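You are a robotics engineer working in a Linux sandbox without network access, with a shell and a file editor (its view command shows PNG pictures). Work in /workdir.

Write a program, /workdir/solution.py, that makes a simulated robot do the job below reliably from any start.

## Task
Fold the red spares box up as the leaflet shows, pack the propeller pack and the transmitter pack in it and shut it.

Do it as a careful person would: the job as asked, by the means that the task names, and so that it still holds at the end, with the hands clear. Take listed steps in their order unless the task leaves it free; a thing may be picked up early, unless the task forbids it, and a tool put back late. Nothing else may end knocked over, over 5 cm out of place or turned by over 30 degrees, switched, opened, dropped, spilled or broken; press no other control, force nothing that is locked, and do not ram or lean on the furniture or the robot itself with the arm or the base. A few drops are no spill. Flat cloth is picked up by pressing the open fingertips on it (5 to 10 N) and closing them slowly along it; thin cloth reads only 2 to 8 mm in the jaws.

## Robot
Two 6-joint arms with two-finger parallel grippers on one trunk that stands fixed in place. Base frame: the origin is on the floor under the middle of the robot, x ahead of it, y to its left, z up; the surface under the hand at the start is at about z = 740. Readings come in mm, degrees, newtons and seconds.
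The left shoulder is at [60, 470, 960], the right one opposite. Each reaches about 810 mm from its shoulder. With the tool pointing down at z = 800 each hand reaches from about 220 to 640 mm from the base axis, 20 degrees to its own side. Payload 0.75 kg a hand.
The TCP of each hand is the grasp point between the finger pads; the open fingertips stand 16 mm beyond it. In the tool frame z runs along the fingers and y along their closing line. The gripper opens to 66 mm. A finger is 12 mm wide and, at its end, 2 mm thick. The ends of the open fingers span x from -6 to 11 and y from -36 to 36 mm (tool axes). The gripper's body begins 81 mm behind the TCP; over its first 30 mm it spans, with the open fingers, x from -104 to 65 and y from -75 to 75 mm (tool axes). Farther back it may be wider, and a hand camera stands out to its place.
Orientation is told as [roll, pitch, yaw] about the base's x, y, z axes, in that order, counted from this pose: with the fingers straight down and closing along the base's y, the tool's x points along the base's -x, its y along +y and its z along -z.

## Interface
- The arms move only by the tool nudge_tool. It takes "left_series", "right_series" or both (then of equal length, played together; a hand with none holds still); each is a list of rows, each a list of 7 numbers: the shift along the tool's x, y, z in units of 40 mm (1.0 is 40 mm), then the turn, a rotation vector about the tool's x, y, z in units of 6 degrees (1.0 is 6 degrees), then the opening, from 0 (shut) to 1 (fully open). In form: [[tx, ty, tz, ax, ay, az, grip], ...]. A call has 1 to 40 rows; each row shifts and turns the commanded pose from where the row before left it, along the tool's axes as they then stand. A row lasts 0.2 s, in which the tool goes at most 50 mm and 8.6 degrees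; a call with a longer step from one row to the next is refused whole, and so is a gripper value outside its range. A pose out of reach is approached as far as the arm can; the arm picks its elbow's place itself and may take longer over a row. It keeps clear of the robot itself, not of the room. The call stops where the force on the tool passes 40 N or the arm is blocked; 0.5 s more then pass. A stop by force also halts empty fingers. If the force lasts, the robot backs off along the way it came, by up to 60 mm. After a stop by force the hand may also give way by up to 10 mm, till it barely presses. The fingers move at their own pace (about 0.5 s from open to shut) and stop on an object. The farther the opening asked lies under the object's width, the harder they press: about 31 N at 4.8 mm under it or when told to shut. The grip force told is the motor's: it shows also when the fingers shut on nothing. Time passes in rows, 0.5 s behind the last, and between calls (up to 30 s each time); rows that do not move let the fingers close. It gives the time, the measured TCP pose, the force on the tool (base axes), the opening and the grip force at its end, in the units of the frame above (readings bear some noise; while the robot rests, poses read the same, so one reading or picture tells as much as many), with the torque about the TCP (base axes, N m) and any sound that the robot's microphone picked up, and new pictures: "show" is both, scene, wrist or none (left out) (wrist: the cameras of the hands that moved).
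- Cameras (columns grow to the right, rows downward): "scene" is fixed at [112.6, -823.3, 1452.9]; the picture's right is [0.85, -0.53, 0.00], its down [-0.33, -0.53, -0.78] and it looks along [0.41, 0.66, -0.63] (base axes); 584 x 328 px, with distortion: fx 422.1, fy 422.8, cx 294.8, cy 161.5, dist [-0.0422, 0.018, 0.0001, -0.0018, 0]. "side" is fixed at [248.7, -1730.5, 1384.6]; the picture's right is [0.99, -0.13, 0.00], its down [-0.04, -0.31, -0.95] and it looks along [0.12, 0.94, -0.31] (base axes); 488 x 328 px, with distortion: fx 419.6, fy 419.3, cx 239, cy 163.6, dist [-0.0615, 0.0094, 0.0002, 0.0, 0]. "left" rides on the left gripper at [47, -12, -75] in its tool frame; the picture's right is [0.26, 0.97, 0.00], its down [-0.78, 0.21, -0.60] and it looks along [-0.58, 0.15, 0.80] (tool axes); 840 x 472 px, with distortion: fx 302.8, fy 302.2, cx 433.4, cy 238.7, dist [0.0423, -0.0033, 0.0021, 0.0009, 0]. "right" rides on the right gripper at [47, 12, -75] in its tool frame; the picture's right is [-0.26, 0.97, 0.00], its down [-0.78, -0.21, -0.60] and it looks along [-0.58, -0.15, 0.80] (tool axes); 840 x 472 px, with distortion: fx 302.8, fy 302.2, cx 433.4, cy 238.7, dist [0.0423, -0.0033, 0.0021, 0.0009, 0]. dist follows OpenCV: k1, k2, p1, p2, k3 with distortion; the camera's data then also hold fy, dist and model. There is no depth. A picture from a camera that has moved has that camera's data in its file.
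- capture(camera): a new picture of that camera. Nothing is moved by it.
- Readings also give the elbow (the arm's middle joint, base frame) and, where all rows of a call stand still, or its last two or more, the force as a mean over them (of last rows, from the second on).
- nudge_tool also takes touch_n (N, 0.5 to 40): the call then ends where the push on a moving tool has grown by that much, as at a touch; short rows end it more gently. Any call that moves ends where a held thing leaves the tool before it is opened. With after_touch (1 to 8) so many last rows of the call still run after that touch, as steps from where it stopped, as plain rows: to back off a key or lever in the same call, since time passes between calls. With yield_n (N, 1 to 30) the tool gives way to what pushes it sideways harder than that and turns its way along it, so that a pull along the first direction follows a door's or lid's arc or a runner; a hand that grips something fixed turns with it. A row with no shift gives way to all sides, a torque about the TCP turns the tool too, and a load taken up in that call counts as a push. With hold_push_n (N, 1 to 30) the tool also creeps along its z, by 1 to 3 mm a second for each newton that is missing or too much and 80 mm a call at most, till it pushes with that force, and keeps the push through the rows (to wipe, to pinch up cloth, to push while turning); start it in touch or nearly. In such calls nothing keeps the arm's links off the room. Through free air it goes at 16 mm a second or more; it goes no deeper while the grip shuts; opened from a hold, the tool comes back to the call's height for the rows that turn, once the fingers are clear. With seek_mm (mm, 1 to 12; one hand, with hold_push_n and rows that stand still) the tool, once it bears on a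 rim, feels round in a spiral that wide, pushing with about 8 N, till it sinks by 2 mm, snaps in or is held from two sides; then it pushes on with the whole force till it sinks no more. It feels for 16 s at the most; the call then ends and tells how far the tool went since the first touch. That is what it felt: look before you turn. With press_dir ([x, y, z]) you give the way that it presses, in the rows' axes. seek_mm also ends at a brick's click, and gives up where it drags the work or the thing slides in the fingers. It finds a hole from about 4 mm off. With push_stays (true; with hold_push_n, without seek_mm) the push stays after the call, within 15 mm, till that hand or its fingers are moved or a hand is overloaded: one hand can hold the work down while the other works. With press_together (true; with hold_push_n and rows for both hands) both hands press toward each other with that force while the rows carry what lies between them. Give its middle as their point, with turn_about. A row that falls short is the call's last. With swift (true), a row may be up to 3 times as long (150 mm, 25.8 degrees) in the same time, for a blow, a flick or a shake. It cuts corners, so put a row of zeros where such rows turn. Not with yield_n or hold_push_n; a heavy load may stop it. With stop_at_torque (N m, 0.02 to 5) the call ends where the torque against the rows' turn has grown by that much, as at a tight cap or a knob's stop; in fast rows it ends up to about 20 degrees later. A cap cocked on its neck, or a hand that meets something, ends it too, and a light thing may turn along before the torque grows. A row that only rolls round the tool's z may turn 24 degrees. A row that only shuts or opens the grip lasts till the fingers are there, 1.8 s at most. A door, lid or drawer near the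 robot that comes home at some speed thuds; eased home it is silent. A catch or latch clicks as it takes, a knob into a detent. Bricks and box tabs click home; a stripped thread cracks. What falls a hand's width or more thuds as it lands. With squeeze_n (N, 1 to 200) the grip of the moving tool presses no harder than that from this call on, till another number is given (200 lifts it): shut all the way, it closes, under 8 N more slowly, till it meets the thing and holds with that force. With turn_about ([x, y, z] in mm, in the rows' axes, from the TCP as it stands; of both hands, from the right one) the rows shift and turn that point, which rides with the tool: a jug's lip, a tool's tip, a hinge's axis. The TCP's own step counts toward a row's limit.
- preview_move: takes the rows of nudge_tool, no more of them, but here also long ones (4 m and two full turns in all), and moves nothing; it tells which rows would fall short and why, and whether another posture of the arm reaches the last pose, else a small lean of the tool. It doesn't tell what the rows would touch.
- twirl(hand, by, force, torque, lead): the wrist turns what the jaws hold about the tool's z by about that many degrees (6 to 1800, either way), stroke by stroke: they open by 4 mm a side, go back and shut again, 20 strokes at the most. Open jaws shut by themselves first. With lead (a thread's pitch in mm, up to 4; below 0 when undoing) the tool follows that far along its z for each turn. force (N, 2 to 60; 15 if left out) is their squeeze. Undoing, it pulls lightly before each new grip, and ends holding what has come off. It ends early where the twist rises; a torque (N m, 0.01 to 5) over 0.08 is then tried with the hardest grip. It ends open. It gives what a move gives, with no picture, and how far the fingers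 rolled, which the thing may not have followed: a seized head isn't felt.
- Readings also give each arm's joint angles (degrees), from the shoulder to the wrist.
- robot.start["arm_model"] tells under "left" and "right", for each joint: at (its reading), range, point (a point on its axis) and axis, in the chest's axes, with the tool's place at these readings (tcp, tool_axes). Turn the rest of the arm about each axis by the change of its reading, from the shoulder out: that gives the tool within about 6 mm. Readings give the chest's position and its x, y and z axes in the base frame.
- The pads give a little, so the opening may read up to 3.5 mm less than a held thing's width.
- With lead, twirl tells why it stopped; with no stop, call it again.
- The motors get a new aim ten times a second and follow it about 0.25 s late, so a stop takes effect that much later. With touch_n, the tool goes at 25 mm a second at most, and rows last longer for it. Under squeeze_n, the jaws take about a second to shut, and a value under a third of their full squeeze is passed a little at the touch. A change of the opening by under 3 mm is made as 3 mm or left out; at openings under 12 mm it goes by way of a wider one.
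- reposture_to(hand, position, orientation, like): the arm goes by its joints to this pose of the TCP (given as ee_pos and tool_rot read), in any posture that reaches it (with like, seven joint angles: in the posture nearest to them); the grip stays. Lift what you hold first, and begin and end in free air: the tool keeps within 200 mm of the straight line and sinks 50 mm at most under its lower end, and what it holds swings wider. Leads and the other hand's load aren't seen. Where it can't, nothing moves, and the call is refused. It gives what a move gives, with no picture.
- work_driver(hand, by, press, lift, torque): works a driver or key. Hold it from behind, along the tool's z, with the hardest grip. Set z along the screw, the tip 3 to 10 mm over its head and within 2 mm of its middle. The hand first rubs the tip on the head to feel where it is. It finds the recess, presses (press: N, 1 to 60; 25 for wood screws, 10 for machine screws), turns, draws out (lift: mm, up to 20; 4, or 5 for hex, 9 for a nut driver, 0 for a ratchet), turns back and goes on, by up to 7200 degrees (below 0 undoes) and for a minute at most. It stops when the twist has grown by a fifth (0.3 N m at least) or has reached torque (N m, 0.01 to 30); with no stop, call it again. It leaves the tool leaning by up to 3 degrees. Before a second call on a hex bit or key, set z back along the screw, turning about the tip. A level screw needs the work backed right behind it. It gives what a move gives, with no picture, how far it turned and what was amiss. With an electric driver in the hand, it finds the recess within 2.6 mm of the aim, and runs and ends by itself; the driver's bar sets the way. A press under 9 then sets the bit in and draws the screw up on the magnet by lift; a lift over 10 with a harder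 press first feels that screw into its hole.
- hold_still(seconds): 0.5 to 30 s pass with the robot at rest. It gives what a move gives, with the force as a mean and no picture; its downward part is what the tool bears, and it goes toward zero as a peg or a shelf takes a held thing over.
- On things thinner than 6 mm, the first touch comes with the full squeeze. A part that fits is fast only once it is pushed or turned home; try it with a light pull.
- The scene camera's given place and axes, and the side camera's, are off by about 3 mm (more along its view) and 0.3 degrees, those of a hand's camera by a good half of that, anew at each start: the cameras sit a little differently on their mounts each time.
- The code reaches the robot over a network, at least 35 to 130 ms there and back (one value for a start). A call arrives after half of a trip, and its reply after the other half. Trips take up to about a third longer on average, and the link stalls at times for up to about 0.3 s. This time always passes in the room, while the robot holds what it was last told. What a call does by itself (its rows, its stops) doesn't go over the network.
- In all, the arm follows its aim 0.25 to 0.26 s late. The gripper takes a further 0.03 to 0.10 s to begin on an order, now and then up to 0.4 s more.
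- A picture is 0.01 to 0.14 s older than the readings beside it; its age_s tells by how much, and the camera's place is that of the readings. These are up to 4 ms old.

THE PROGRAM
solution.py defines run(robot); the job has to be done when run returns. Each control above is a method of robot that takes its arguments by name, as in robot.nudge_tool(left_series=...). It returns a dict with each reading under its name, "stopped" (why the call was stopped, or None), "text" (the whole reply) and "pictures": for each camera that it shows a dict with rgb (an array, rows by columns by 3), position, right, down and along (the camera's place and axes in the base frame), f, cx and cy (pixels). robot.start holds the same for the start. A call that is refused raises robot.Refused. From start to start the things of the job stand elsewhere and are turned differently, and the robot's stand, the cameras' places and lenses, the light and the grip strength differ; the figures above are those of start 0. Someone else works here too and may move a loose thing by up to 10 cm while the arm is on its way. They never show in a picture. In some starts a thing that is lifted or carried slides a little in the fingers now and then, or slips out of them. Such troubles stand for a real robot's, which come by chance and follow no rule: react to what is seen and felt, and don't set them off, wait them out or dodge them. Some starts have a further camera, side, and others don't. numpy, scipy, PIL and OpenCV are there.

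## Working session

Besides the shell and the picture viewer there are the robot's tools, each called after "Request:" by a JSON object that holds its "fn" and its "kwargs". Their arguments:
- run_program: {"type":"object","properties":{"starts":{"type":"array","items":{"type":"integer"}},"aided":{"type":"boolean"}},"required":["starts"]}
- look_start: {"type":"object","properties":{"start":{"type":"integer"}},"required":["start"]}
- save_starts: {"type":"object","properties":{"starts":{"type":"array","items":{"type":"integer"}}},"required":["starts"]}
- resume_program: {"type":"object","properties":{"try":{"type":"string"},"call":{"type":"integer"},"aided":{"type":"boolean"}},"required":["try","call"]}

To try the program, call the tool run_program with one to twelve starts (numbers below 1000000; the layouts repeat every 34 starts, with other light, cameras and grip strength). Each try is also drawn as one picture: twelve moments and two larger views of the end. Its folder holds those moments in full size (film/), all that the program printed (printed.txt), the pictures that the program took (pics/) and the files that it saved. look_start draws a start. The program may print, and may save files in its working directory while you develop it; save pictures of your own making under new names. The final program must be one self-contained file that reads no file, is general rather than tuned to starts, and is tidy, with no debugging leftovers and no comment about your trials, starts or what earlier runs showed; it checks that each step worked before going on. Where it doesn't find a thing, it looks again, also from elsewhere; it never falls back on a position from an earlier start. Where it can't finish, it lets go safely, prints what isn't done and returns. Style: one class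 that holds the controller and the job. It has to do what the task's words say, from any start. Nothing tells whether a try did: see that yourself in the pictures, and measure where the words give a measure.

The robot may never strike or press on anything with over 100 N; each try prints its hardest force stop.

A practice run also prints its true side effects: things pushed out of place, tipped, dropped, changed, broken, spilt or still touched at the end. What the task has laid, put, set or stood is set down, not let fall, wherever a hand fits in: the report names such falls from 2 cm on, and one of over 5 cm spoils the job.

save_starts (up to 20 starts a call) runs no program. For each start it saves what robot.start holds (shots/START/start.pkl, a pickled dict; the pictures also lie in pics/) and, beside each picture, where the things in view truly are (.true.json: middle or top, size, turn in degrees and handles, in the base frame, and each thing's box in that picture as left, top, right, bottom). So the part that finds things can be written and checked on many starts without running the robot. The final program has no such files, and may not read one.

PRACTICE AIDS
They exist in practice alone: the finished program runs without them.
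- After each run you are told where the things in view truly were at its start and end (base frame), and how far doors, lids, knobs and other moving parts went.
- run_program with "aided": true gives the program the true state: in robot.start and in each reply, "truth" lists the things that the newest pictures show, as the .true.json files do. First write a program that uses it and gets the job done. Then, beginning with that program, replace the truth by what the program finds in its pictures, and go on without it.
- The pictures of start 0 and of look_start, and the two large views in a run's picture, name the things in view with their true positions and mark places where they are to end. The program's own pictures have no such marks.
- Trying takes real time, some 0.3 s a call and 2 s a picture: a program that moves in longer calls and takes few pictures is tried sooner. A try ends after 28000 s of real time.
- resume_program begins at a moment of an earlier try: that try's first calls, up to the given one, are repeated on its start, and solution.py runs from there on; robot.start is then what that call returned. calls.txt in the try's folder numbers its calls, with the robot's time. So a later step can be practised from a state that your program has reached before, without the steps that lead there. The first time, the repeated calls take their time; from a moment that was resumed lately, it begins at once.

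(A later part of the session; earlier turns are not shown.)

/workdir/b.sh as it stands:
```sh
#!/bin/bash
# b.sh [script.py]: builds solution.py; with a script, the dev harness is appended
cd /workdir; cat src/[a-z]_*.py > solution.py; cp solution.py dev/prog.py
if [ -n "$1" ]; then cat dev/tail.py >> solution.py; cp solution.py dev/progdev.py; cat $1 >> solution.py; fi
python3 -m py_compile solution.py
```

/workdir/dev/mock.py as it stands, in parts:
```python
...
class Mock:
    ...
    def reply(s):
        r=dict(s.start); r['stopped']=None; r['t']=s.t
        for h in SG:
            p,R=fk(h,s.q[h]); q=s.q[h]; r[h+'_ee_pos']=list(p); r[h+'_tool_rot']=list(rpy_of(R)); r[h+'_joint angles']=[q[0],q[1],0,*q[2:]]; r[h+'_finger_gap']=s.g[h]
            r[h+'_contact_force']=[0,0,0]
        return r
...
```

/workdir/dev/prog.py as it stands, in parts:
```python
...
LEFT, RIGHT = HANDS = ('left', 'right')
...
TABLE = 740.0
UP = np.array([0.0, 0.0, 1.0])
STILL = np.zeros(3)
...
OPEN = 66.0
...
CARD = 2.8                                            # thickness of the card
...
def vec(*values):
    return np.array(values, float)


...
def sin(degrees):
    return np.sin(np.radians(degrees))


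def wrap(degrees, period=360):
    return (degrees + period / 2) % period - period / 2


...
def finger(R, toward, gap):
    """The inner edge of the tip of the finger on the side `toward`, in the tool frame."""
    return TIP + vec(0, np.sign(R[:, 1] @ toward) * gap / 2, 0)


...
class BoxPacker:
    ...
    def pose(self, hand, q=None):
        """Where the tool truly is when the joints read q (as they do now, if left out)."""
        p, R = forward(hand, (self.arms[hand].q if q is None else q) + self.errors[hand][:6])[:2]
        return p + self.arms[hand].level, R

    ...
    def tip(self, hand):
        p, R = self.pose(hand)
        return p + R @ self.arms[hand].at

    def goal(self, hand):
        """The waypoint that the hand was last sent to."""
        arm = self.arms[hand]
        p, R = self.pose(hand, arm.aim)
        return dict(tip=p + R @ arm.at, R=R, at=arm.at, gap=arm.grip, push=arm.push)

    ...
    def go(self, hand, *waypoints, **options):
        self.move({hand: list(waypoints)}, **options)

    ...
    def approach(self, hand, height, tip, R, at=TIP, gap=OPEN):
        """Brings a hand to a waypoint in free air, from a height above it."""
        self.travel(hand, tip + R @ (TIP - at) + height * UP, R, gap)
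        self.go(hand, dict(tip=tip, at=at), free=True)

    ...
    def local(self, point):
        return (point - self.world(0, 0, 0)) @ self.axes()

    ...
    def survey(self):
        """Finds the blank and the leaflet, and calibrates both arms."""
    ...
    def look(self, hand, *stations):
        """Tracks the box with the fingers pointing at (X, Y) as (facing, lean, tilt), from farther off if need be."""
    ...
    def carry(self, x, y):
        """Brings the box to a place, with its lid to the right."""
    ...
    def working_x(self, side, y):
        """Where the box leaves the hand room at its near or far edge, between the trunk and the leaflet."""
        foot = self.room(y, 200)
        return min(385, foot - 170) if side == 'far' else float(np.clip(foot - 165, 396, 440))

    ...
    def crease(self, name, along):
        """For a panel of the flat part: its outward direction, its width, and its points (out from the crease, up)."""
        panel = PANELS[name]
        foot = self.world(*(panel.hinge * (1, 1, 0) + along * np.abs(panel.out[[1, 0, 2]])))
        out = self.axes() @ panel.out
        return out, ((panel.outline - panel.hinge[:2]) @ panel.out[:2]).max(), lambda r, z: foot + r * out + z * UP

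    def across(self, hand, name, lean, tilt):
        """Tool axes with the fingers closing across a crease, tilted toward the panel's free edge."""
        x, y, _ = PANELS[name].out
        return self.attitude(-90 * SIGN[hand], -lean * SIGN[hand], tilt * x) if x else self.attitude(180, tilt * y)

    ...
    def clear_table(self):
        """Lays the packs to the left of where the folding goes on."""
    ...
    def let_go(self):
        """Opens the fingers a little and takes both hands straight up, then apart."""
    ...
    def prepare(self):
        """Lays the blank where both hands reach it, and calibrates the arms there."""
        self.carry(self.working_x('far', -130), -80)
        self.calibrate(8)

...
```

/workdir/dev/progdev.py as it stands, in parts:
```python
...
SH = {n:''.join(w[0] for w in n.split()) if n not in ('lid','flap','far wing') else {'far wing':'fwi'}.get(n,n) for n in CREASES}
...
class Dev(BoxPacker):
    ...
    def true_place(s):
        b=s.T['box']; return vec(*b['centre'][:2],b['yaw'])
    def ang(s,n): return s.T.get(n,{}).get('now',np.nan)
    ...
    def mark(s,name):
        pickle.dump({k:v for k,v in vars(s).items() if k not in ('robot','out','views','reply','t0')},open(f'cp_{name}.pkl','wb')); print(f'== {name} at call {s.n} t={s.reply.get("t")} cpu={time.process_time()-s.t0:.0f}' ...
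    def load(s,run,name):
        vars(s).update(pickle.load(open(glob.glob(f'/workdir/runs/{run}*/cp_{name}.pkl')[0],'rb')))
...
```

```bash
cd /workdir; for d in runs/056*; do echo $d; grep -E "\| z|==|SETB|Error|STOP" $d/o.txt | cut -c1-160; done
```

```text
runs/056_start0
== cal at call 157 t=None cpu=19
 nw l8 t-1.9 S5 | z 0.2 0.1 tl -2.2 off -4.2 push 0 0 | 64.5/7 a0 z0.1 | 64.5/6 a6 | 51.0/2 a0 rest 0
 nw l8 t-1.9 S10 | z -0.0 -0.1 tl -2.3 off -2.8 push 0 0 | 62.7/9 a0 z0.1 | 62.4/8 a6 | 62.1/9 a10 rest 0
 nw l8 t-1.3 S5 | z 0.0 0.9 tl -1.6 off -9.6 push -2 0 | 64.8/7 a0 z1.0 | 62.4/1 a1 rest 1
 nw l8 t-1.3 S10 | z -0.1 0.7 tl -1.6 off -2.9 push -1 -0 | 63.9/8 a1 z0.5 | 63.9/8 a7 | 63.6/9 a10 rest 0
 nw l8 t-0.7 S5 | z -0.1 1.8 tl -0.9 off -4.3 push 0 0 | 64.8/6 a1 z1.6 | 64.8/6 a6 | 63.0/2 a0 rest 0
 nw l8 t-0.7 S10 | z 0.1 1.2 tl -1.2 off -3.9 push 0 0 | 65.4/8 a0 z1.1 | 65.4/8 a6 | 55.5/2 a0 rest 0
 nw l0 t-1.9 S5 | z 0.1 0.5 tl -2.1 off -4.1 push 0 0 | 65.1/6 a0 z0.3 | 65.1/6 a6 | 54.6/2 a1 rest 1
 nw l0 t-1.9 S10 | z 0.1 0.2 tl -2.2 off -5.9 push -1 0 | 63.3/9 a0 z0.1 | 63.0/8 a7 | 62.7/9 a10 rest 0
   ! STOP 259 stopped in row 2 (right hand): the force on the tool passed its limit at 40 N (the readings are from after the ['run', 'script', 'probe', 'go', 'm
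SETBACK 259 stopped in row 2 (right hand): the force on the tool passed its limit at 40 N (the readings are from after the stop); the commanded pose is now the 
runs/056_start17
== cal at call 134 t=None cpu=17
 nw l8 t-1.9 S5 | z 0.0 -0.2 tl -2.2 off -5.6 push -2 0 | 62.8/4 a0 z-0.0 | 62.5/4 a5 | 52.8/2 a1 rest 1
 nw l8 t-1.9 S10 | z 0.0 -0.1 tl -2.2 off -2.1 push 0 0 | 61.0/8 a1 z-0.1 | 59.2/9 a7 | 59.0/10 a11 rest 0
 nw l8 t-1.3 S5 | z -0.3 0.2 tl -1.7 off 0.5 push 0 0 | 61.5/4 a0 z0.0 | 59.8/3 a2 | 49.8/2 a1 rest 1
 nw l8 t-1.3 S10 | z -0.1 0.6 tl -1.5 off -0.4 push 0 0 | 65.2/8 a1 z0.4 | 64.2/7 a7 | 63.8/8 a11 rest 0
 nw l8 t-0.7 S5 | z 0.1 1.1 tl -1.1 off -2.0 push 0 0 | 62.8/12 a1 z1.1 | 61.8/4 a6 | 60.5/0 a1 rest 1
 nw l8 t-0.7 S10 | z 0.0 1.1 tl -1.2 off 2.3 push 0 0 | 60.5/10 a1 z0.9 | 56.5/9 a6 | 56.5/8 a9 rest 0
 nw l0 t-1.9 S5 | z -0.0 0.1 tl -2.2 off -0.6 push 0 0 | 61.2/6 a0 z-0.1 | 60.8/5 a6 | 60.8/5 a9 rest 0
 nw l0 t-1.9 S10 | z -0.1 -0.1 tl -2.4 off -2.3 push 0 0 | 62.5/9 a1 z0.2 | 61.0/9 a7 | 60.8/8 a11 rest 0
 nw l0 t-1.3 S5 | z 0.1 0.2 tl -2.0 off -1.0 push 0 -1 | 62.5/12 a1 z0.5 | 61.5/3 a6 | 51.2/1 a1 rest 1
 nw l0 t-1.3 S10 | z -0.0 0.3 tl -1.8 off -3.8 push -2 0 | 65.5/8 a1 z0.2 | 65.2/8 a6 | 65.0/8 a11 rest -0
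 nw l0 t-0.7 S5 | z -0.0 1.3 tl -1.1 off -3.3 push -2 0 | 63.8/8 a2 z1.3 | 53.5/1 a2 | 46.2/2 a2 rest 1
 nw l0 t-0.7 S10 | z -0.0 0.9 tl -1.2 off -2.5 push -2 0 | 65.5/9 a1 z0.8 | 64.8/9 a6 | 64.5/8 a10 rest 0
== near at call 277 t=505.0 cpu=21
 fwi l8 t-1.9 S5 | z 0.6 0.3 tl -2.3 off -5.4 push -2 -1 | 63.8/7 a0 z0.1 | 63.8/7 a6 | 63.5/6 a10 rest 0
 fwi l8 t-1.9 S10 | z 0.3 0.0 tl -2.3 off -4.0 push -2 -1 | 65.0/8 a0 z-0.0 | 65.0/8 a7 | 64.5/8 a11 rest 0
 fwi l8 t-1.3 S5 | z 0.3 0.7 tl -1.7 off -3.7 push 0 -1 | 64.5/7 a1 z1.0 | 64.2/6 a6 | 64.0/6 a10 rest 0
 fwi l8 t-1.3 S10 | z 0.4 0.5 tl -1.9 off -5.9 push -2 -1 | 65.5/9 a0 z0.6 | 65.2/8 a6 | 65.0/9 a11 rest 0
 fwi l8 t-0.7 S5 | z 0.6 1.3 tl -1.2 off -4.4 push -2 -1 | 65.5/6 a0 z1.5 | 65.5/6 a5 | 65.0/6 a9 rest 0
 fwi l8 t-0.7 S10 | z 0.3 0.9 tl -1.3 off -6.0 push -2 -1 | 65.5/9 a1 z1.3 | 65.2/8 a5 | 65.0/10 a10 rest 0
 fwi l0 t-1.9 S5 | z 0.2 0.8 tl -1.9 off -2.9 push -3 0 | 65.5/6 a0 z0.4 | 65.5/6 a7 | 65.2/6 a11 rest 0
 fwi l0 t-1.9 S10 | z 0.6 0.4 tl -2.2 off -3.8 push -2 -1 | 65.5/9 a0 z0.5 | 65.5/8 a6 | 65.0/10 a11 rest 0
 fwi l0 t-1.3 S5 | z 0.5 1.0 tl -1.4 off -2.8 push 0 -1 | 65.5/7 a1 z1.1 | 65.5/6 a7 | 65.2/5 a12 rest 0
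 fwi l0 t-1.3 S10 | z 0.1 1.1 tl -1.3 off -2.0 push -1 0 | 65.5/9 a1 z0.9 | 65.5/8 a6 | 65.0/10 a11 rest 0
 fwi l0 t-0.7 S5 | z 0.3 2.3 tl -0.5 off -4.8 push -2 -1 | 65.5/7 a1 z1.6 | 65.5/7 a6 | 65.0/5 a11 rest 0
 fwi l0 t-0.7 S10 | z 0.1 1.7 tl -0.8 off -3.2 push -0 0 | 65.5/9 a1 z1.5 | 65.5/8 a6 | 65.0/10 a10 rest 0
== far at call 402 t=722.4 cpu=25
runs/056_start3
== cal at call 152 t=None cpu=18
 nw l8 t-1.9 S5 | z -0.0 0.1 tl -2.2 off -5.3 push -1 -1 | 64.8/6 a0 z0.1 | 64.4/5 a5 | 58.4/2 a1 rest 1
 nw l8 t-1.9 S10 | z -0.0 -0.1 tl -2.2 off -5.4 push -2 0 | 64.0/7 a0 z-0.3 | 63.2/8 a7 | 63.2/8 a10 rest 0
 nw l8 t-1.3 S5 | z -0.1 0.4 tl -1.6 off -1.1 push -1 0 | 64.8/5 a0 z0.2 | 64.4/5 a6 | 57.6/2 a1 rest 1
 nw l8 t-1.3 S10 | z -0.2 0.7 tl -1.4 off -4.1 push -2 0 | 65.6/8 a1 z0.3 | 65.2/8 a7 | 64.8/8 a10 rest -0
 nw l8 t-0.7 S5 | z -0.1 1.1 tl -1.0 off -5.9 push -2 0 | 65.6/5 a0 z1.0 | 65.2/4 a5 | 58.4/2 a1 rest 1
 nw l8 t-0.7 S10 | z -0.0 1.0 tl -1.2 off -4.2 push -1 0 | 65.6/8 a1 z0.9 | 64.0/8 a6 | 63.6/8 a10 rest 0
 nw l0 t-1.9 S5 | z -0.2 0.1 tl -2.3 off -4.3 push -2 0 | 65.2/6 a0 z0.1 | 64.8/5 a7 | 60.0/2 a1 rest 1
 nw l0 t-1.9 S10 | z 0.0 -0.2 tl -2.3 off -3.6 push -1 -1 | 64.8/8 a0 z-0.2 | 64.4/8 a7 | 64.0/8 a10 rest 0
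 nw l0 t-1.3 S5 | z -0.0 0.7 tl -1.8 off -1.3 push -4 0 | 65.6/6 a1 z0.7 | 65.6/4 a6 | 59.6/1 a1 rest 1
 nw l0 t-1.3 S10 | z -0.3 0.6 tl -1.7 off 0.3 push -5 0 | 65.6/8 a1 z0.3 | 65.6/8 a7 | 65.2/8 a11 rest 0
 nw l0 t-0.7 S5 | z 0.0 1.4 tl -1.0 off 0.9 push -5 0 | 65.6/6 a2 z1.2 | 65.6/6 a6 | 58.8/2 a1 rest 1
 nw l0 t-0.7 S10 | z -0.2 1.0 tl -1.1 off 1.9 push -6 0 | 65.2/8 a2 z0.7 | 65.2/8 a6 | 65.2/9 a7 rest 1
== near at call 282 t=528.5 cpu=22
 fwi l8 t-1.9 S5 | z -0.2 -0.1 tl -2.3 off -7.0 push -2 0 | 64.8/6 a0 z0.2 | 64.4/6 a6 | 62.4/0 a0 rest 0
 fwi l8 t-1.9 S10 | z -0.2 0.2 tl -2.2 off -2.8 push 0 0 | 62.4/8 a0 z-0.3 | 62.0/8 a6 | 61.6/8 a11 rest 0
 fwi l8 t-1.3 S5 | z -0.2 0.1 tl -2.0 off -4.1 push -0 -1 | 65.6/6 a0 z0.0 | 65.2/6 a6 | 62.0/0 a0 rest 0
 fwi l8 t-1.3 S10 | z -0.4 0.7 tl -1.8 off -6.9 push -2 0 | 65.6/8 a0 z0.5 | 65.2/8 a6 | 64.8/8 a11 rest 0
 fwi l8 t-0.7 S5 | z -0.4 0.9 tl -1.3 off -7.3 push -1 0 | 65.6/6 a0 z0.9 | 65.2/6 a5 | 64.8/5 a10 rest 0
 fwi l8 t-0.7 S10 | z -0.1 1.0 tl -1.4 off -7.1 push -1 0 | 65.6/8 a0 z0.9 | 65.2/8 a5 | 64.8/8 a10 rest 0
 fwi l0 t-1.9 S5 | z -0.2 0.1 tl -2.4 off -5.7 push -1 -1 | 64.8/6 a0 z0.1 | 64.8/5 a6 | 52.8/1 a1 rest 1
 fwi l0 t-1.9 S10 | z 0.1 0.4 tl -2.3 off -4.2 push -1 0 | 64.8/8 a0 z0.4 | 64.4/8 a7 | 64.0/8 a11 rest 0
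 fwi l0 t-1.3 S5 | z 0.1 0.9 tl -1.7 off -4.6 push -1 -0 | 65.6/6 a0 z0.6 | 65.6/5 a6 | 63.6/0 a0 rest 0
 fwi l0 t-1.3 S10 | z 0.2 0.9 tl -1.7 off -4.9 push -1 -1 | 65.6/8 a0 z0.5 | 65.6/8 a6 | 65.2/8 a10 rest -0
 fwi l0 t-0.7 S5 | z -0.3 1.4 tl -1.1 off -5.7 push -2 0 | 65.6/5 a0 z1.2 | 65.6/5 a5 | 65.2/5 a9 rest 0
 fwi l0 t-0.7 S10 | z -0.2 1.7 tl -1.1 off -3.9 push -1 -0 | 65.6/8 a0 z1.0 | 65.6/8 a5 | 65.2/8 a10 rest 0
== far at call 432 t=790.4 cpu=27
runs/056_start7
== cal at call 159 t=None cpu=19
 nw l8 t-1.9 S5 | z -0.0 -0.3 tl -2.0 off -1.6 push -2 0 | 59.8/11 a0 z-0.1 | 59.0/4 a0 rest 0
 nw l8 t-1.9 S10 | z -0.2 -0.4 tl -1.9 off -2.2 push -1 0 | 60.9/8 a0 z-0.5 | 55.4/9 a0 rest 0
 nw l8 t-1.3 S5 | z 0.1 0.1 tl -1.5 off -2.7 push -1 -1 | 64.9/6 a0 z-0.0 | 64.5/5 a0 rest 0
 nw l8 t-1.3 S10 | z -0.1 0.1 tl -1.6 off -4.2 push -5 0 | 65.6/9 a0 z-0.0 | 65.1/9 a0 rest 0
 nw l8 t-0.7 S5 | z -0.1 0.7 tl -1.2 off -1.0 push -3 0 | 63.1/11 a0 z0.6 | 51.7/2 a0 rest 0
 nw l8 t-0.7 S10 | z -0.0 1.1 tl -0.8 off 0.1 push -3 -1 | 65.6/9 a0 z0.4 | 64.2/10 a0 rest 0
 nw l0 t-1.9 S5 | z 0.2 -0.0 tl -2.0 off 3.0 push -7 0 | 62.7/3 a0 z0.1 | 62.0/1 a0 rest 0
 nw l0 t-1.9 S10 | z -0.0 -0.1 tl -2.1 off 1.0 push -4 0 | 63.1/10 a0 z-0.1 | 62.9/9 a0 rest 0
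 nw l0 t-1.3 S5 | z -0.1 0.1 tl -1.5 off -4.0 push -3 0 | 64.5/6 a0 z0.2 | 64.2/6 a0 rest 0
 nw l0 t-1.3 S10 | z 0.2 0.3 tl -1.7 off -3.0 push -2 0 | 65.6/9 a0 z0.2 | 65.3/8 a0 rest 0
 nw l0 t-0.7 S5 | z 0.1 1.0 tl -1.2 off -1.8 push -1 0 | 64.2/7 a0 z0.7 | 64.2/6 a0 rest 0
 nw l0 t-0.7 S10 | z -0.1 1.0 tl -0.9 off -3.7 push -2 0 | 65.6/9 a0 z0.7 | 65.3/8 a0 rest 0
== near at call 279 t=530.8 cpu=23
 fwi l8 t-1.9 S5 | z 0.3 0.3 tl -2.1 off -5.5 push -1 -1 | 65.6/6 a0 z0.2 | 65.3/7 a7 | 64.9/5 a12 rest 0
 fwi l8 t-1.9 S10 | z 0.3 0.7 tl -2.1 off -3.8 push -1 0 | 65.6/10 a0 z0.3 | 65.3/8 a7 | 64.9/9 a11 rest 0
 fwi l8 t-1.3 S5 | z 0.0 1.7 tl -1.4 off -4.3 push -1 0 | 65.8/7 a0 z1.0 | 65.6/6 a7 | 65.1/5 a11 rest 0
 fwi l8 t-1.3 S10 | z 0.5 1.3 tl -1.5 off -4.4 push 0 -1 | 65.6/9 a0 z1.2 | 65.3/9 a5 | 64.9/9 a10 rest 0
 fwi l8 t-0.7 S5 | z 0.2 1.9 tl -0.9 off -3.7 push -1 0 | 65.6/7 a1 z1.2 | 65.6/6 a6 | 65.1/6 a11 rest 0
 fwi l8 t-0.7 S10 | z -0.0 1.7 tl -1.0 off -4.9 push 0 0 | 65.6/9 a1 z1.2 | 65.3/8 a6 | 64.9/9 a11 rest 0
 fwi l0 t-1.9 S5 | z 0.4 0.9 tl -2.0 off -4.5 push 0 0 | 65.6/7 a0 z0.5 | 65.6/6 a7 | 65.3/6 a11 rest 0
 fwi l0 t-1.9 S10 | z 0.4 0.7 tl -2.1 off -3.8 push 0 0 | 65.1/9 a0 z0.2 | 64.9/8 a7 | 64.7/9 a11 rest 0
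 fwi l0 t-1.3 S5 | z 0.1 1.6 tl -1.3 off -4.3 push 0 0 | 65.6/7 a1 z1.1 | 65.6/6 a7 | 65.1/6 a11 rest 0
 fwi l0 t-1.3 S10 | z 0.3 1.4 tl -1.5 off -3.9 push 0 0 | 65.6/9 a1 z0.9 | 65.3/8 a7 | 64.9/10 a12 rest -0
 fwi l0 t-0.7 S5 | z 0.1 2.4 tl -0.8 off -4.8 push 0 -1 | 65.6/7 a2 z2.1 | 65.6/6 a6 | 65.1/5 a11 rest 0
 fwi l0 t-0.7 S10 | z 0.2 2.3 tl -0.9 off -3.0 push -0 -1 | 65.6/9 a1 z1.9 | 65.3/8 a6 | 59.6/0 a0 rest 0
== far at call 424 t=782.2 cpu=27
```

```bash
cd /workdir && cat > /tmp/s4.py <<'EOF'
def probe(s,hand,name,along,lean,t0,steps,P=18,H=0):
    self=s; s.place=s.true_place()+s.bias; arm=s.arms[hand]
    out, width, point = self.crease(name, along)
    upright, low = self.across(hand, name, lean, 0), vec(5 if lean else 0, 0, 0)
    outer=lambda gap: finger(upright, out, gap) + low
    inner=lambda gap: finger(upright, -out, gap) + low
    self.approach(hand, 20, point(width + 6, 8), self.across(hand, name, lean, -5), outer(OPEN))
    self.go(hand, dict(tip=point(width + 6, -3)), dict(push=-2*UP), step=4, rest=False); p0=s.true_place()
    arm.level = arm.level - np.clip(self.local(self.tip(hand))[2], -4, 4) * UP
    for inward in 3, 8, 12:
        self.go(hand, dict(tip=point(width - inward, 0)), step=3, rest=False)
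        edge = (self.tip(hand) - point(0, 0)) @ out
        if edge < width - 1.5: break
    self.go(hand, dict(tip=point(edge - 1, 0), R=self.across(hand, name, lean, t0), push=-P * UP), step=3)
    edge = (self.tip(hand) - point(0, 0)) @ out
    o=f' {SH[name]} l{lean} P{P} H{H}'
    self.go(hand, dict(tip=point(edge, 0), at=outer(OPEN - 2), gap=width + 3), squeeze_n=10)
    def G():
        F=vec(*s.reply[hand+"_contact_force"]); return f' {arm.gap:.0f}/{s.reply[hand+"_grip_force"]:.0f} a{s.ang(name):.0f} F{np.linalg.norm(F):.0f}'
    o+=G(); g=arm.gap
    self.go(hand, dict(tip=point(edge - g, CARD), at=inner(g), R=self.across(hand, name, lean, t0 + 1), gap=width + 1,push=-P*UP-H*out), twist=3, rest=False)
    for t,S in steps:
        self.go(hand, dict(R=self.across(hand, name, lean, t)), {},{}, twist=3, rest=False,squeeze_n=S); o+=f' |{t},{S}:'+G()
        if s.ang(name)<1.5 or arm.gap<width+4: break
    arm.at, arm.grip = inner(arm.gap), arm.gap; pinned = self.goal(hand)['tip']
    self.go(hand, dict(push=-2 * UP), dict(gap=OPEN, at=inner(OPEN), push=STILL), {}, dict(tip=pinned + 12 * UP + 3 * out), dict(tip=point(width + 8, 45), at=outer(OPEN), R=upright), squeeze_n=200)
    print(o,f'rest {s.ang(name):.0f}'); return s.ang(name)
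def tryit(s,*a,**k):
    try: return probe(s,*a,**k)
    except Setback as e:
        print('sb'); s.let_go(); return 0
def script(s):
    s.survey(); s.clear_table(); s.prepare(); s.mark('cal')
    s.bias=s.place-s.true_place(); print(s.bias)
    for side,part in ('far','side'),('near','side'),('near','wing'),('far','wing'):
        sg=1 if side=='near' else -1; name=f'{side} {part}'; s.unsure={}
        if part=='side': s.carry(s.working_x(side,-130),-80); s.look(RIGHT, (-10 * sg, 95, -90, -12, 0), (95 * sg, 70, -90, -20, -5 * sg))
        else: s.carry(s.working_x(side,-170),50); s.look(RIGHT, (0, 260, -90, -8, 0), (95 * sg, 240, -90, -18, -5 * sg))
        al=50 if part=='side' else 228
        tryit(s,RIGHT,name,al,8,-1.5,[(2,S) for S in (12,14,16,18,21,25)])
        for S in 7,10,13,16:
            if tryit(s,RIGHT,name,al,8,-1.5,[(t,S) for t in (4,8,12,17,22,28)])>9: break
        s.place=s.true_place()+s.bias; s.angles[name]=s.ang(name); s.mark(side+part)
EOF
./b.sh /tmp/s4.py
```

```text
(no output)
```

Request:
{"fn": "run_program", "kwargs": {"starts": [0,7,3], "aided": true}}

```text
start 0: the program ran to its end; ended at 829 s after 457 calls; force stops 0; side effects: none; picture: runs/057_start0/film.png
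truly, at the start (base frame, mm): red spares box middle [416.0, -175.0, 741.0], turned -149.0 degrees; propeller pack middle [345.0, 149.0, 749.0], turned 150.0 degrees; red spares box inside top [417.0, -176.0, 743.0], turned -149.0 degrees; transmitter pack middle [458.0, 193.0, 749.0], turned 88.0 degrees; red spares box right front ear middle [265.0, -141.0, 741.0], turned to -0.0 degrees (shut 90.0, open 0.0); red spares box right side middle [320.0, -233.0, 741.0], turned to 0.0 degrees (shut 90.0, open 0.0); red spares box inner wall middle [331.0, -34.0, 741.0], turned to -0.0 degrees (shut 90.0, open 0.0); red spares box front wall middle [361.0, -83.0, 741.0], turned to -0.0 degrees (shut 90.0, open 0.0); red spares box wall top middle [346.0, -58.0, 741.0], turned to -0.0 degrees (shut 90.0, open 0.0); red spares box right back ear middle [376.0, -324.0, 741.0], turned to 0.0 degrees (shut 90.0, open 0.0); red spares box left front ear middle [457.0, -25.0, 741.0], turned to -0.0 degrees (shut 90.0, open 0.0); red spares box back wall middle [472.0, -267.0, 741.0], turned to -0.0 degrees (shut 90.0, open 0.0); red spares box left side middle [512.0, -117.0, 741.0], turned to 0.0 degrees (shut 90.0, open 0.0); red spares box left back ear middle [567.0, -209.0, 741.0], turned to 0.0 degrees (shut 90.0, open 0.0); red spares box right lid wing middle [439.0, -409.0, 741.0], turned to 0.0 degrees (shut 90.0, open 0.0); red spares box lid middle [524.0, -354.0, 741.0], turned to 0.0 degrees (shut 90.0, open 0.0)
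truly, at the end (base frame, mm): red spares box middle [375.0, 52.0, 742.0], turned 171.0 degrees; propeller pack middle [383.0, 291.0, 749.0], turned 180.0 degrees; red spares box inside top [375.0, 51.0, 743.0], turned 171.0 degrees; transmitter pack middle [523.0, 292.0, 749.0], turned 180.0 degrees; red spares box left lid wing middle [442.0, -174.0, 742.0], turned to 1.1 degrees (shut 90.0, open 0.0); red spares box left back ear middle [469.0, -71.0, 745.0], turned to -0.1 degrees (shut 90.0, open 0.0); red spares box lid middle [342.0, -154.0, 741.0], turned to 0.0 degrees (shut 90.0, open 0.0); red spares box lid flap middle [327.0, -251.0, 742.0], turned to 0.6 degrees (shut 90.0, open 0.0); red spares box back wall middle [358.0, -54.0, 742.0], turned to -0.1 degrees (shut 90.0, open 0.0); red spares box inner wall middle [401.0, 215.0, 742.0], turned to -0.3 degrees (shut 90.0, open 0.0); red spares box right lid wing middle [242.0, -142.0, 746.0], turned to 14.0 degrees (shut 90.0, open 0.0); red spares box left side middle [486.0, 35.0, 745.0], turned to 7.0 degrees (shut 90.0, open 0.0); red spares box wall top middle [396.0, 187.0, 742.0], turned to -0.1 degrees (shut 90.0, open 0.0); red spares box front wall middle [392.0, 158.0, 742.0], turned to 0.2 degrees (shut 90.0, open 0.0); red spares box right back ear middle [248.0, -36.0, 746.0], turned to 0.2 degrees (shut 90.0, open 0.0); red spares box right front ear middle [282.0, 176.0, 746.0], turned to 0.2 degrees (shut 90.0, open 0.0)
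truly, parts that move: red spares box right front ear turns from 90 (shut) to 0 (open) degrees: -0 at the start, -0 to 0.5 on the way, 0.2 at the end; red spares box right side turns from 90 (shut) to 0 (open) degrees: 0 at the start, 0 to 27.4 on the way, 9.5 at the end; red spares box inner wall turns from 90 (shut) to 0 (open) degrees: -0 at the start, -0.3 to 0.2 on the way, -0.3 at the end; red spares box front wall turns from 90 (shut) to 0 (open) degrees: -0 at the start, -0 to 0.6 on the way, 0.2 at the end; red spares box wall top turns from 90 (shut) to 0 (open) degrees: -0 at the start, -0.2 to 0.1 on the way, -0.1 at the end; red spares box right back ear turns from 90 (shut) to 0 (open) degrees: 0 at the start, 0 to 0.3 on the way, 0.2 at the end; red spares box left front ear turns from 90 (shut) to 0 (open) degrees: -0 at the start, -0.1 to 0.2 on the way, -0.1 at the end; red spares box back wall turns from 90 (shut) to 0 (open) degrees: -0 at the start, -0.2 to 0.2 on the way, -0.1 at the end

start 7: the program ran to its end; ended at 664 s after 363 calls; force stops 0; side effects: none; picture: runs/057_start7/film.png
truly, at the start (base frame, mm): red spares box middle [299.0, -236.0, 741.0], turned 158.0 degrees; propeller pack middle [549.0, -39.0, 749.0], turned 113.0 degrees; red spares box inside top [298.0, -237.0, 743.0], turned 158.0 degrees; transmitter pack middle [370.0, 136.0, 749.0], turned 38.0 degrees; red spares box left side middle [403.0, -278.0, 741.0], turned to -0.0 degrees (shut 90.0, open 0.0); red spares box left back ear middle [363.0, -377.0, 741.0], turned to 0.0 degrees (shut 90.0, open 0.0); red spares box inner wall middle [360.0, -83.0, 741.0], turned to -0.0 degrees (shut 90.0, open 0.0); red spares box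 back wall middle [259.0, -335.0, 741.0], turned to -0.0 degrees (shut 90.0, open 0.0); red spares box wall top middle [349.0, -109.0, 741.0], turned to -0.0 degrees (shut 90.0, open 0.0); red spares box left front ear middle [443.0, -178.0, 741.0], turned to -0.0 degrees (shut 90.0, open 0.0); red spares box right front ear middle [235.0, -94.0, 741.0], turned to -0.0 degrees (shut 90.0, open 0.0); red spares box front wall middle [339.0, -136.0, 741.0], turned to -0.0 degrees (shut 90.0, open 0.0); leaflet middle [630.0, -414.0, 873.0], turned -91.0 degrees; red spares box left lid wing middle [314.0, -471.0, 741.0], turned to 0.0 degrees (shut 90.0, open 0.0); red spares box lid middle [221.0, -430.0, 741.0], turned to -0.0 degrees (shut 90.0, open 0.0); red spares box right side middle [194.0, -194.0, 741.0], turned to -0.0 degrees (shut 90.0, open 0.0)
truly, at the end (base frame, mm): red spares box middle [361.0, 49.0, 742.0], turned 175.0 degrees; propeller pack middle [487.0, 289.0, 749.0], turned 179.0 degrees; red spares box inside top [361.0, 47.0, 743.0], turned 175.0 degrees; transmitter pack middle [347.0, 290.0, 749.0], turned -1.0 degrees; red spares box left lid wing middle [444.0, -171.0, 746.0], turned to 14.1 degrees (shut 90.0, open 0.0); red spares box left back ear middle [463.0, -67.0, 747.0], turned to 0.3 degrees (shut 90.0, open 0.0); red spares box lid middle [344.0, -159.0, 741.0], turned to 0.0 degrees (shut 90.0, open 0.0); red spares box lid flap middle [335.0, -257.0, 742.0], turned to 1.0 degrees (shut 90.0, open 0.0); red spares box back wall middle [352.0, -58.0, 742.0], turned to -0.0 degrees (shut 90.0, open 0.0); red spares box inner wall middle [375.0, 213.0, 742.0], turned to -0.1 degrees (shut 90.0, open 0.0); red spares box wall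 top middle [373.0, 185.0, 742.0], turned to -0.0 degrees (shut 90.0, open 0.0); red spares box left side middle [472.0, 40.0, 747.0], turned to 13.2 degrees (shut 90.0, open 0.0); red spares box right lid wing middle [243.0, -154.0, 747.0], turned to 16.6 degrees (shut 90.0, open 0.0); red spares box front wall middle [370.0, 156.0, 742.0], turned to 0.0 degrees (shut 90.0, open 0.0); red spares box right front ear middle [259.0, 166.0, 747.0], turned to 0.2 degrees (shut 90.0, open 0.0); red spares box left front ear middle [481.0, 147.0, 747.0], turned to -0.1 degrees (shut 90.0, open 0.0)
truly, parts that move: red spares box left side turns from 90 (shut) to 0 (open) degrees: -0 at the start, -0.1 to 31 on the way, 13.2 at the end; red spares box left back ear turns from 90 (shut) to 0 (open) degrees: 0 at the start, 0 to 1.3 on the way, 0.3 at the end; red spares box inner wall turns from 90 (shut) to 0 (open) degrees: -0 at the start, -0.1 to 0.2 on the way, -0.1 at the end; red spares box back wall turns from 90 (shut) to 0 (open) degrees: -0 at the start, -0.1 to 0.2 on the way, -0 at the end; red spares box wall top turns from 90 (shut) to 0 (open) degrees: -0 at the start, -0.1 to -0 on the way, -0 at the end; red spares box left front ear turns from 90 (shut) to 0 (open) degrees: -0 at the start, -0.1 to -0 on the way, -0.1 at the end; red spares box right front ear turns from 90 (shut) to 0 (open) degrees: -0 at the start, -0 to 0.4 on the way, 0.2 at the end; red spares box front wall turns from 90 (shut) to 0 (open) degrees: -0 at the start, -0.1 to 0.6 on the way, 0 at the end

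start 3: the program ran to its end; ended at 812 s after 446 calls; force stops 0; side effects: none; picture: runs/057_start3/film.png
truly, at the start (base frame, mm): red spares box middle [403.0, -62.0, 741.0], turned 159.0 degrees; propeller pack middle [376.0, 247.0, 749.0], turned -141.0 degrees; red spares box inside top [402.0, -64.0, 743.0], turned 159.0 degrees; transmitter pack middle [662.0, 207.0, 749.0], turned -172.0 degrees; red spares box back wall middle [364.0, -162.0, 741.0], turned to -0.0 degrees (shut 90.0, open 0.0); red spares box right back ear middle [259.0, -121.0, 741.0], turned to 0.0 degrees (shut 90.0, open 0.0); red spares box right side middle [298.0, -21.0, 741.0], turned to 0.0 degrees (shut 90.0, open 0.0); red spares box lid middle [327.0, -257.0, 741.0], turned to 0.0 degrees (shut 90.0, open 0.0); red spares box right lid wing middle [231.0, -223.0, 741.0], turned to 0.0 degrees (shut 90.0, open 0.0); red spares box front wall middle [442.0, 38.0, 741.0], turned to -0.0 degrees (shut 90.0, open 0.0); red spares box left back ear middle [468.0, -202.0, 741.0], turned to 0.0 degrees (shut 90.0, open 0.0); red spares box left side middle [507.0, -103.0, 741.0], turned to 0.0 degrees (shut 90.0, open 0.0); red spares box right front ear middle [337.0, 79.0, 741.0], turned to -0.0 degrees (shut 90.0, open 0.0); red spares box wall top middle [452.0, 65.0, 741.0], turned to -0.0 degrees (shut 90.0, open 0.0); red spares box left lid wing middle [420.0, -297.0, 741.0], turned to 0.0 degrees (shut 90.0, open 0.0); red spares box inner wall middle [463.0, 91.0, 741.0], turned to -0.0 degrees (shut 90.0, open 0.0)
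truly, at the end (base frame, mm): red spares box middle [380.0, 49.0, 742.0], turned 174.0 degrees; propeller pack middle [380.0, 286.0, 749.0], turned 180.0 degrees; red spares box inside top [380.0, 47.0, 743.0], turned 174.0 degrees; transmitter pack middle [520.0, 287.0, 749.0], turned 178.0 degrees; red spares box left lid wing middle [459.0, -173.0, 742.0], turned to 1.4 degrees (shut 90.0, open 0.0); red spares box left back ear middle [480.0, -69.0, 744.0], turned to -0.1 degrees (shut 90.0, open 0.0); red spares box lid middle [358.0, -159.0, 741.0], turned to 0.0 degrees (shut 90.0, open 0.0); red spares box lid flap middle [349.0, -256.0, 742.0], turned to 0.4 degrees (shut 90.0, open 0.0); red spares box back wall middle [369.0, -58.0, 742.0], turned to -0.1 degrees (shut 90.0, open 0.0); red spares box inner wall middle [397.0, 213.0, 742.0], turned to -0.1 degrees (shut 90.0, open 0.0); leaflet middle [695.0, -131.0, 873.0], turned -101.0 degrees; red spares box right lid wing middle [257.0, -152.0, 742.0], turned to 0.5 degrees (shut 90.0, open 0.0); red spares box left side middle [491.0, 37.0, 744.0], turned to 6.6 degrees (shut 90.0, open 0.0); red spares box wall top middle [394.0, 184.0, 742.0], turned to 0.0 degrees (shut 90.0, open 0.0); red spares box right back ear middle [258.0, -46.0, 747.0], turned to 0.1 degrees (shut 90.0, open 0.0); red spares box front wall middle [391.0, 156.0, 742.0], turned to 0.1 degrees (shut 90.0, open 0.0)
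truly, parts that move: red spares box back wall turns from 90 (shut) to 0 (open) degrees: -0 at the start, -0.3 to 0.3 on the way, -0.1 at the end; red spares box right back ear turns from 90 (shut) to 0 (open) degrees: 0 at the start, 0 to 0.2 on the way, 0.1 at the end; red spares box right side turns from 90 (shut) to 0 (open) degrees: 0 at the start, 0 to 34.6 on the way, 11.7 at the end; red spares box lid turns from 90 (shut) to 0 (open) degrees: 0 at the start, -0.2 to 0.2 on the way, 0 at the end; red spares box right lid wing turns from 90 (shut) to 0 (open) degrees: 0 at the start, 0 to 9.4 on the way, 0.5 at the end; red spares box front wall turns from 90 (shut) to 0 (open) degrees: -0 at the start, -0 to 0.6 on the way, 0.1 at the end; red spares box left back ear turns from 90 (shut) to 0 (open) degrees: 0 at the start, -0.1 to 0.3 on the way, -0.1 at the end; red spares box left side turns from 90 (shut) to 0 (open) degrees: 0 at the start, 0 to 18.1 on the way, 6.6 at the end
```

```bash
cd /workdir; for d in runs/057*; do echo $d; grep -E " P1|==|SETB|Error|STOP" $d/o.txt | cut -c1-260; done
```

```text
runs/057_start0
== cal at call 157 t=None cpu=19
 fs l8 P18 H0 65/9 a0 F14 |2,12: 58/6 a6 F16 |2,14: 53/2 a5 F9 rest 1
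 fs l8 P18 H0 65/9 a0 F14 |4,7: 65/8 a8 F14 |8,7: 65/6 a12 F14 |12,7: 53/0 a0 F10 rest 0
 fs l8 P18 H0 65/8 a0 F13 |4,10: 65/9 a7 F14 |8,10: 65/9 a13 F14 |12,10: 62/6 a17 F12 |17,10: 51/0 a2 F12 rest 2
 fs l8 P18 H0 65/8 a3 F15 |4,13: 56/9 a10 F15 |8,13: 56/8 a14 F15 |12,13: 55/7 a18 F15 |17,13: 55/6 a23 F15 rest 6
 fs l8 P18 H0 65/8 a7 F14 |4,16: 54/6 a14 F14 rest 8
== farside at call 222 t=422.3 cpu=21
 ns l8 P18 H0 65/9 a0 F14 |2,12: 63/12 a5 F19 |2,14: 63/12 a6 F19 |2,16: 62/14 a6 F18 |2,18: 60/16 a6 F19 |2,21: 60/17 a6 F23 |2,25: 54/5 a6 F23 rest 0
 ns l8 P18 H0 64/8 a0 F13 |4,7: 64/8 a8 F17 |8,7: 64/7 a12 F17 |12,7: 54/0 a0 F16 rest 0
 ns l8 P18 H0 63/9 a0 F15 |4,10: 61/8 a8 F19 |8,10: 61/9 a13 F20 |12,10: 52/0 a0 F17 rest 0
 ns l8 P18 H0 63/8 a0 F11 |4,13: 59/12 a8 F17 |8,13: 59/11 a12 F18 |12,13: 57/11 a17 F21 |17,13: 56/8 a22 F22 |22,13: 56/7 a27 F22 |28,13: 52/0 a9 F20 rest 9
== nearside at call 298 t=553.6 cpu=25
 nw l8 P18 H0 66/8 a0 F13 |2,12: 64/12 a7 F17 |2,14: 64/12 a7 F16 |2,16: 61/14 a7 F20 |2,18: 61/17 a7 F20 |2,21: 61/17 a7 F21 |2,25: 56/23 a8 F26 rest 1
 nw l8 P18 H0 65/8 a0 F11 |4,7: 65/8 a9 F16 |8,7: 54/2 a0 F16 rest 1
 nw l8 P18 H0 65/9 a0 F14 |4,10: 64/8 a10 F15 |8,10: 52/2 a0 F15 rest 0
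 nw l8 P18 H0 66/8 a0 F13 |4,13: 65/12 a10 F18 |8,13: 49/0 a0 F20 rest 1
 nw l8 P18 H0 65/9 a0 F12 |4,16: 56/13 a10 F20 |8,16: 54/14 a14 F22 |12,16: 50/14 a19 F23 |17,16: 50/12 a25 F26 |22,16: 49/10 a31 F28 |28,16: 48/8 a38 F27 rest 14
== nearwing at call 376 t=685.5 cpu=28
 fwi l8 P18 H0 65/8 a0 F14 |2,12: 50/2 a1 F13 rest 1
 fwi l8 P18 H0 65/8 a1 F12 |4,7: 65/9 a7 F14 |8,7: 46/1 a0 F6 rest 0
 fwi l8 P18 H0 65/9 a0 F18 |4,10: 65/8 a8 F13 |8,10: 51/1 a0 F12 rest 0
 fwi l8 P18 H0 65/8 a0 F11 |4,13: 46/2 a1 F12 rest 1
 fwi l8 P18 H0 65/8 a1 F13 |4,16: 44/1 a1 F12 rest 1
== farwing at call 457 t=829.1 cpu=32
runs/057_start3
== cal at call 161 t=None cpu=19
 fs l8 P18 H0 66/8 a0 F15 |2,12: 64/10 a6 F14 |2,14: 52/0 a1 F11 rest 1
 fs l8 P18 H0 66/8 a1 F17 |4,7: 65/7 a8 F14 |8,7: 65/7 a13 F13 |12,7: 53/0 a0 F8 rest 0
 fs l8 P18 H0 66/8 a0 F11 |4,10: 65/8 a8 F13 |8,10: 65/8 a13 F14 |12,10: 64/7 a18 F11 |17,10: 58/0 a6 F8 |22,10: 52/0 a6 F11 rest 6
 fs l8 P18 H0 66/8 a6 F20 |4,13: 54/6 a13 F15 rest 7
 fs l8 P18 H0 66/8 a7 F15 |4,16: 54/7 a14 F14 rest 7
== farside at call 224 t=429.9 cpu=21
 ns l8 P18 H0 65/8 a0 F12 |2,12: 62/10 a5 F20 |2,14: 62/14 a5 F21 |2,16: 62/16 a5 F21 |2,18: 62/16 a5 F21 |2,21: 62/16 a5 F21 |2,25: 57/11 a5 F21 rest 1
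 ns l8 P18 H0 63/6 a1 F10 |4,7: 59/5 a8 F19 |8,7: 51/0 a0 F17 rest 0
 ns l8 P18 H0 66/8 a0 F13 |4,10: 65/8 a8 F16 |8,10: 65/8 a13 F19 |12,10: 53/1 a0 F16 rest 0
 ns l8 P18 H0 64/8 a0 F12 |4,13: 60/12 a8 F19 |8,13: 59/12 a12 F18 |12,13: 58/12 a17 F21 |17,13: 56/8 a22 F22 |22,13: 55/6 a28 F19 |28,13: 55/6 a35 F20 rest 12
== nearside at call 292 t=543.0 cpu=25
 nw l8 P18 H0 63/7 a0 F11 |2,12: 54/10 a5 F20 |2,14: 54/13 a5 F21 |2,16: 54/16 a5 F21 |2,18: 54/15 a5 F21 |2,21: 50/16 a5 F23 |2,25: 50/16 a5 F25 rest 1
 nw l8 P18 H0 66/8 a0 F14 |4,7: 65/8 a9 F16 |8,7: 50/1 a0 F15 rest 0
 nw l8 P18 H0 65/7 a0 F12 |4,10: 64/8 a8 F16 |8,10: 51/1 a0 F14 rest 1
 nw l8 P18 H0 66/8 a0 F15 |4,13: 62/13 a8 F17 |8,13: 45/2 a0 F12 rest 0
 nw l8 P18 H0 65/8 a0 F13 |4,16: 57/16 a8 F19 |8,16: 45/0 a0 F16 rest 0
== nearwing at call 366 t=669.6 cpu=28
 fwi l8 P18 H0 66/8 a1 F13 |2,12: 65/10 a7 F12 |2,14: 46/1 a1 F7 rest 1
 fwi l8 P18 H0 66/8 a1 F15 |4,7: 65/7 a10 F13 |8,7: 46/0 a0 F11 rest 0
 fwi l8 P18 H0 65/9 a0 F15 |4,10: 65/9 a9 F12 |8,10: 52/2 a0 F11 rest 0
 fwi l8 P18 H0 66/8 a1 F13 |4,13: 46/2 a1 F14 rest 1
 fwi l8 P18 H0 66/8 a1 F19 |4,16: 46/1 a1 F12 rest 1
== farwing at call 446 t=811.8 cpu=32
runs/057_start7
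== cal at call 159 t=None cpu=19
 fs l8 P18 H0 65/8 a0 F16 |2,12: 65/10 a6 F13 |2,14: 58/6 a6 F7 |2,16: 54/6 a6 F15 rest 0
 fs l8 P18 H0 66/9 a0 F14 |4,7: 65/9 a8 F14 |8,7: 65/7 a14 F14 |12,7: 64/5 a19 F14 |17,7: 53/0 a6 F11 rest 6
 fs l8 P18 H0 65/8 a6 F15 |4,10: 65/10 a14 F14 |8,10: 65/8 a19 F14 |12,10: 64/8 a25 F14 |17,10: 63/8 a31 F14 |22,10: 54/3 a31 F7 rest 14
== farside at call 206 t=395.1 cpu=21
 ns l8 P18 H0 54/1 a-0 F17 |2,12: 51/0 a0 F24 rest 0
 ns l8 P18 H0 63/8 a0 F10 |4,7: 54/5 a7 F23 rest 0
 ns l8 P18 H0 63/9 a0 F12 |4,10: 57/9 a8 F22 |8,10: 57/8 a12 F20 |12,10: 57/10 a17 F21 |17,10: 56/8 a22 F22 |22,10: 56/9 a28 F25 |28,10: 54/9 a34 F25 rest 12
== nearside at call 255 t=478.7 cpu=23
 nw l8 P18 H0 63/9 a0 F12 |2,12: 54/10 a6 F20 |2,14: 54/13 a6 F23 |2,16: 54/17 a6 F23 |2,18: 54/16 a6 F24 |2,21: 54/19 a6 F25 |2,25: 54/20 a6 F24 rest 1
 nw l8 P18 H0 65/8 a0 F10 |4,7: 64/5 a9 F15 |8,7: 50/1 a0 F14 rest 0
 nw l8 P18 H0 66/8 a0 F14 |4,10: 63/9 a10 F19 |8,10: 63/8 a15 F17 |12,10: 62/8 a21 F19 |17,10: 61/8 a28 F18 |22,10: 58/8 a35 F19 |28,10: 54/8 a42 F21 rest 17
== nearwing at call 310 t=573.8 cpu=26
 fwi l8 P18 H0 65/8 a1 F13 |2,12: 65/9 a7 F12 |2,14: 58/8 a7 F12 |2,16: 45/0 a1 F9 rest 1
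 fwi l8 P18 H0 65/9 a1 F16 |4,7: 65/8 a10 F14 |8,7: 64/6 a16 F14 |12,7: 47/0 a3 F5 rest 3
 fwi l8 P18 H0 65/8 a4 F17 |4,10: 65/9 a13 F13 |8,10: 64/10 a20 F15 |12,10: 64/9 a26 F11 |17,10: 60/6 a32 F13 |22,10: 44/0 a14 F6 rest 14
== farwing at call 363 t=663.5 cpu=29
```

```bash
cd /workdir && cat > /tmp/p5.py <<'EOF'
def probe(s,hand,name,along,lean,t0,steps,P=18,H=0,twist=3,S0=10):
    self=s; s.place=s.true_place()+s.bias; arm=s.arms[hand]
    out, width, point = self.crease(name, along)
    upright, low = self.across(hand, name, lean, 0), vec(5*np.sign(lean), 0, 0)
    outer=lambda gap: finger(upright, out, gap) + low
    inner=lambda gap: finger(upright, -out, gap) + low
    self.approach(hand, 20, point(width + 6, 8), self.across(hand, name, lean, -5), outer(OPEN))
    self.go(hand, dict(tip=point(width + 6, -3)), dict(push=-2*UP), step=4, rest=False); p0=s.true_place()
    arm.level = arm.level - np.clip(self.local(self.tip(hand))[2], -4, 4) * UP
    for inward in 3, 8, 12:
        self.go(hand, dict(tip=point(width - inward, 0)), step=3, rest=False)
        edge = (self.tip(hand) - point(0, 0)) @ out
        if edge < width - 1.5: break
    self.go(hand, dict(tip=point(edge - 1, 0), R=self.across(hand, name, lean, t0), push=-P * UP), step=3)
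    edge = (self.tip(hand) - point(0, 0)) @ out
    o=f' {SH[name]} l{lean} P{P} H{H}'
    self.go(hand, dict(tip=point(edge, 0), at=outer(OPEN - 2), gap=width + 3), squeeze_n=S0); y0=s.true_place()[2]
    def G():
        F=vec(*s.reply[hand+"_contact_force"]); p,R=s.pose(hand); zo=(p+R@outer(arm.gap))[2]-TABLE; zi=(p+R@inner(arm.gap))[2]-TABLE; a=s.ang(name)
        return f' {arm.gap:.1f}/{s.reply[hand+"_grip_force"]:.0f} a{a:.1f} zi{zi:.1f} d{zo-width*sin(a):.1f} F{F@out:.0f},{F[2]:.0f} y{wrap(s.true_place()[2]-y0):.1f}'
    o+=G(); g=arm.gap
    self.go(hand, dict(tip=point(edge - g, CARD), at=inner(g), R=self.across(hand, name, lean, t0 + 1), gap=width + 1,push=-P*UP-H*out), twist=3, rest=False)
    for t,S in steps:
        self.go(hand, dict(R=self.across(hand, name, lean, t)), twist=twist, rest=False,squeeze_n=S); o+=f'\n     {t},{S}:'+G()
        if s.ang(name)<1.5 or arm.gap<width+4: break
    arm.at, arm.grip = inner(arm.gap), arm.gap; pinned = self.goal(hand)['tip']
    self.go(hand, dict(push=-2 * UP), dict(gap=OPEN, at=inner(OPEN), push=STILL), {}, dict(tip=pinned + 12 * UP + 3 * out), dict(tip=point(width + 8, 45), at=outer(OPEN), R=upright), squeeze_n=200)
    print(o,f'rest {s.ang(name):.0f}'); return s.ang(name)
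def tryit(s,*a,**k):
    try: return probe(s,*a,**k)
    except Setback as e:
        print('sb'); s.let_go(); return 0
EOF
cat /tmp/p5.py > /tmp/s5.py; cat >> /tmp/s5.py <<'EOF'
def script(s):
    s.load('057_start3','nearwing'); s.unsure={}
    s.carry(s.working_x('near',-170),50); s.look(RIGHT, (0, 260, -90, -8, 0), (95, 240, -90, -18, -5)); s.mark('a')
    for lean,S,P in (8,10,18),(0,10,18),(8,15,24),(0,15,24),(20,15,24):
        if tryit(s,RIGHT,'near wing',228,lean,-1.7,[(t,S) for t in (2,4,5,6,7,8,9,10,12)],P=P)>4: break
EOF
./b.sh /tmp/s5.py
```

```text
(no output)
```

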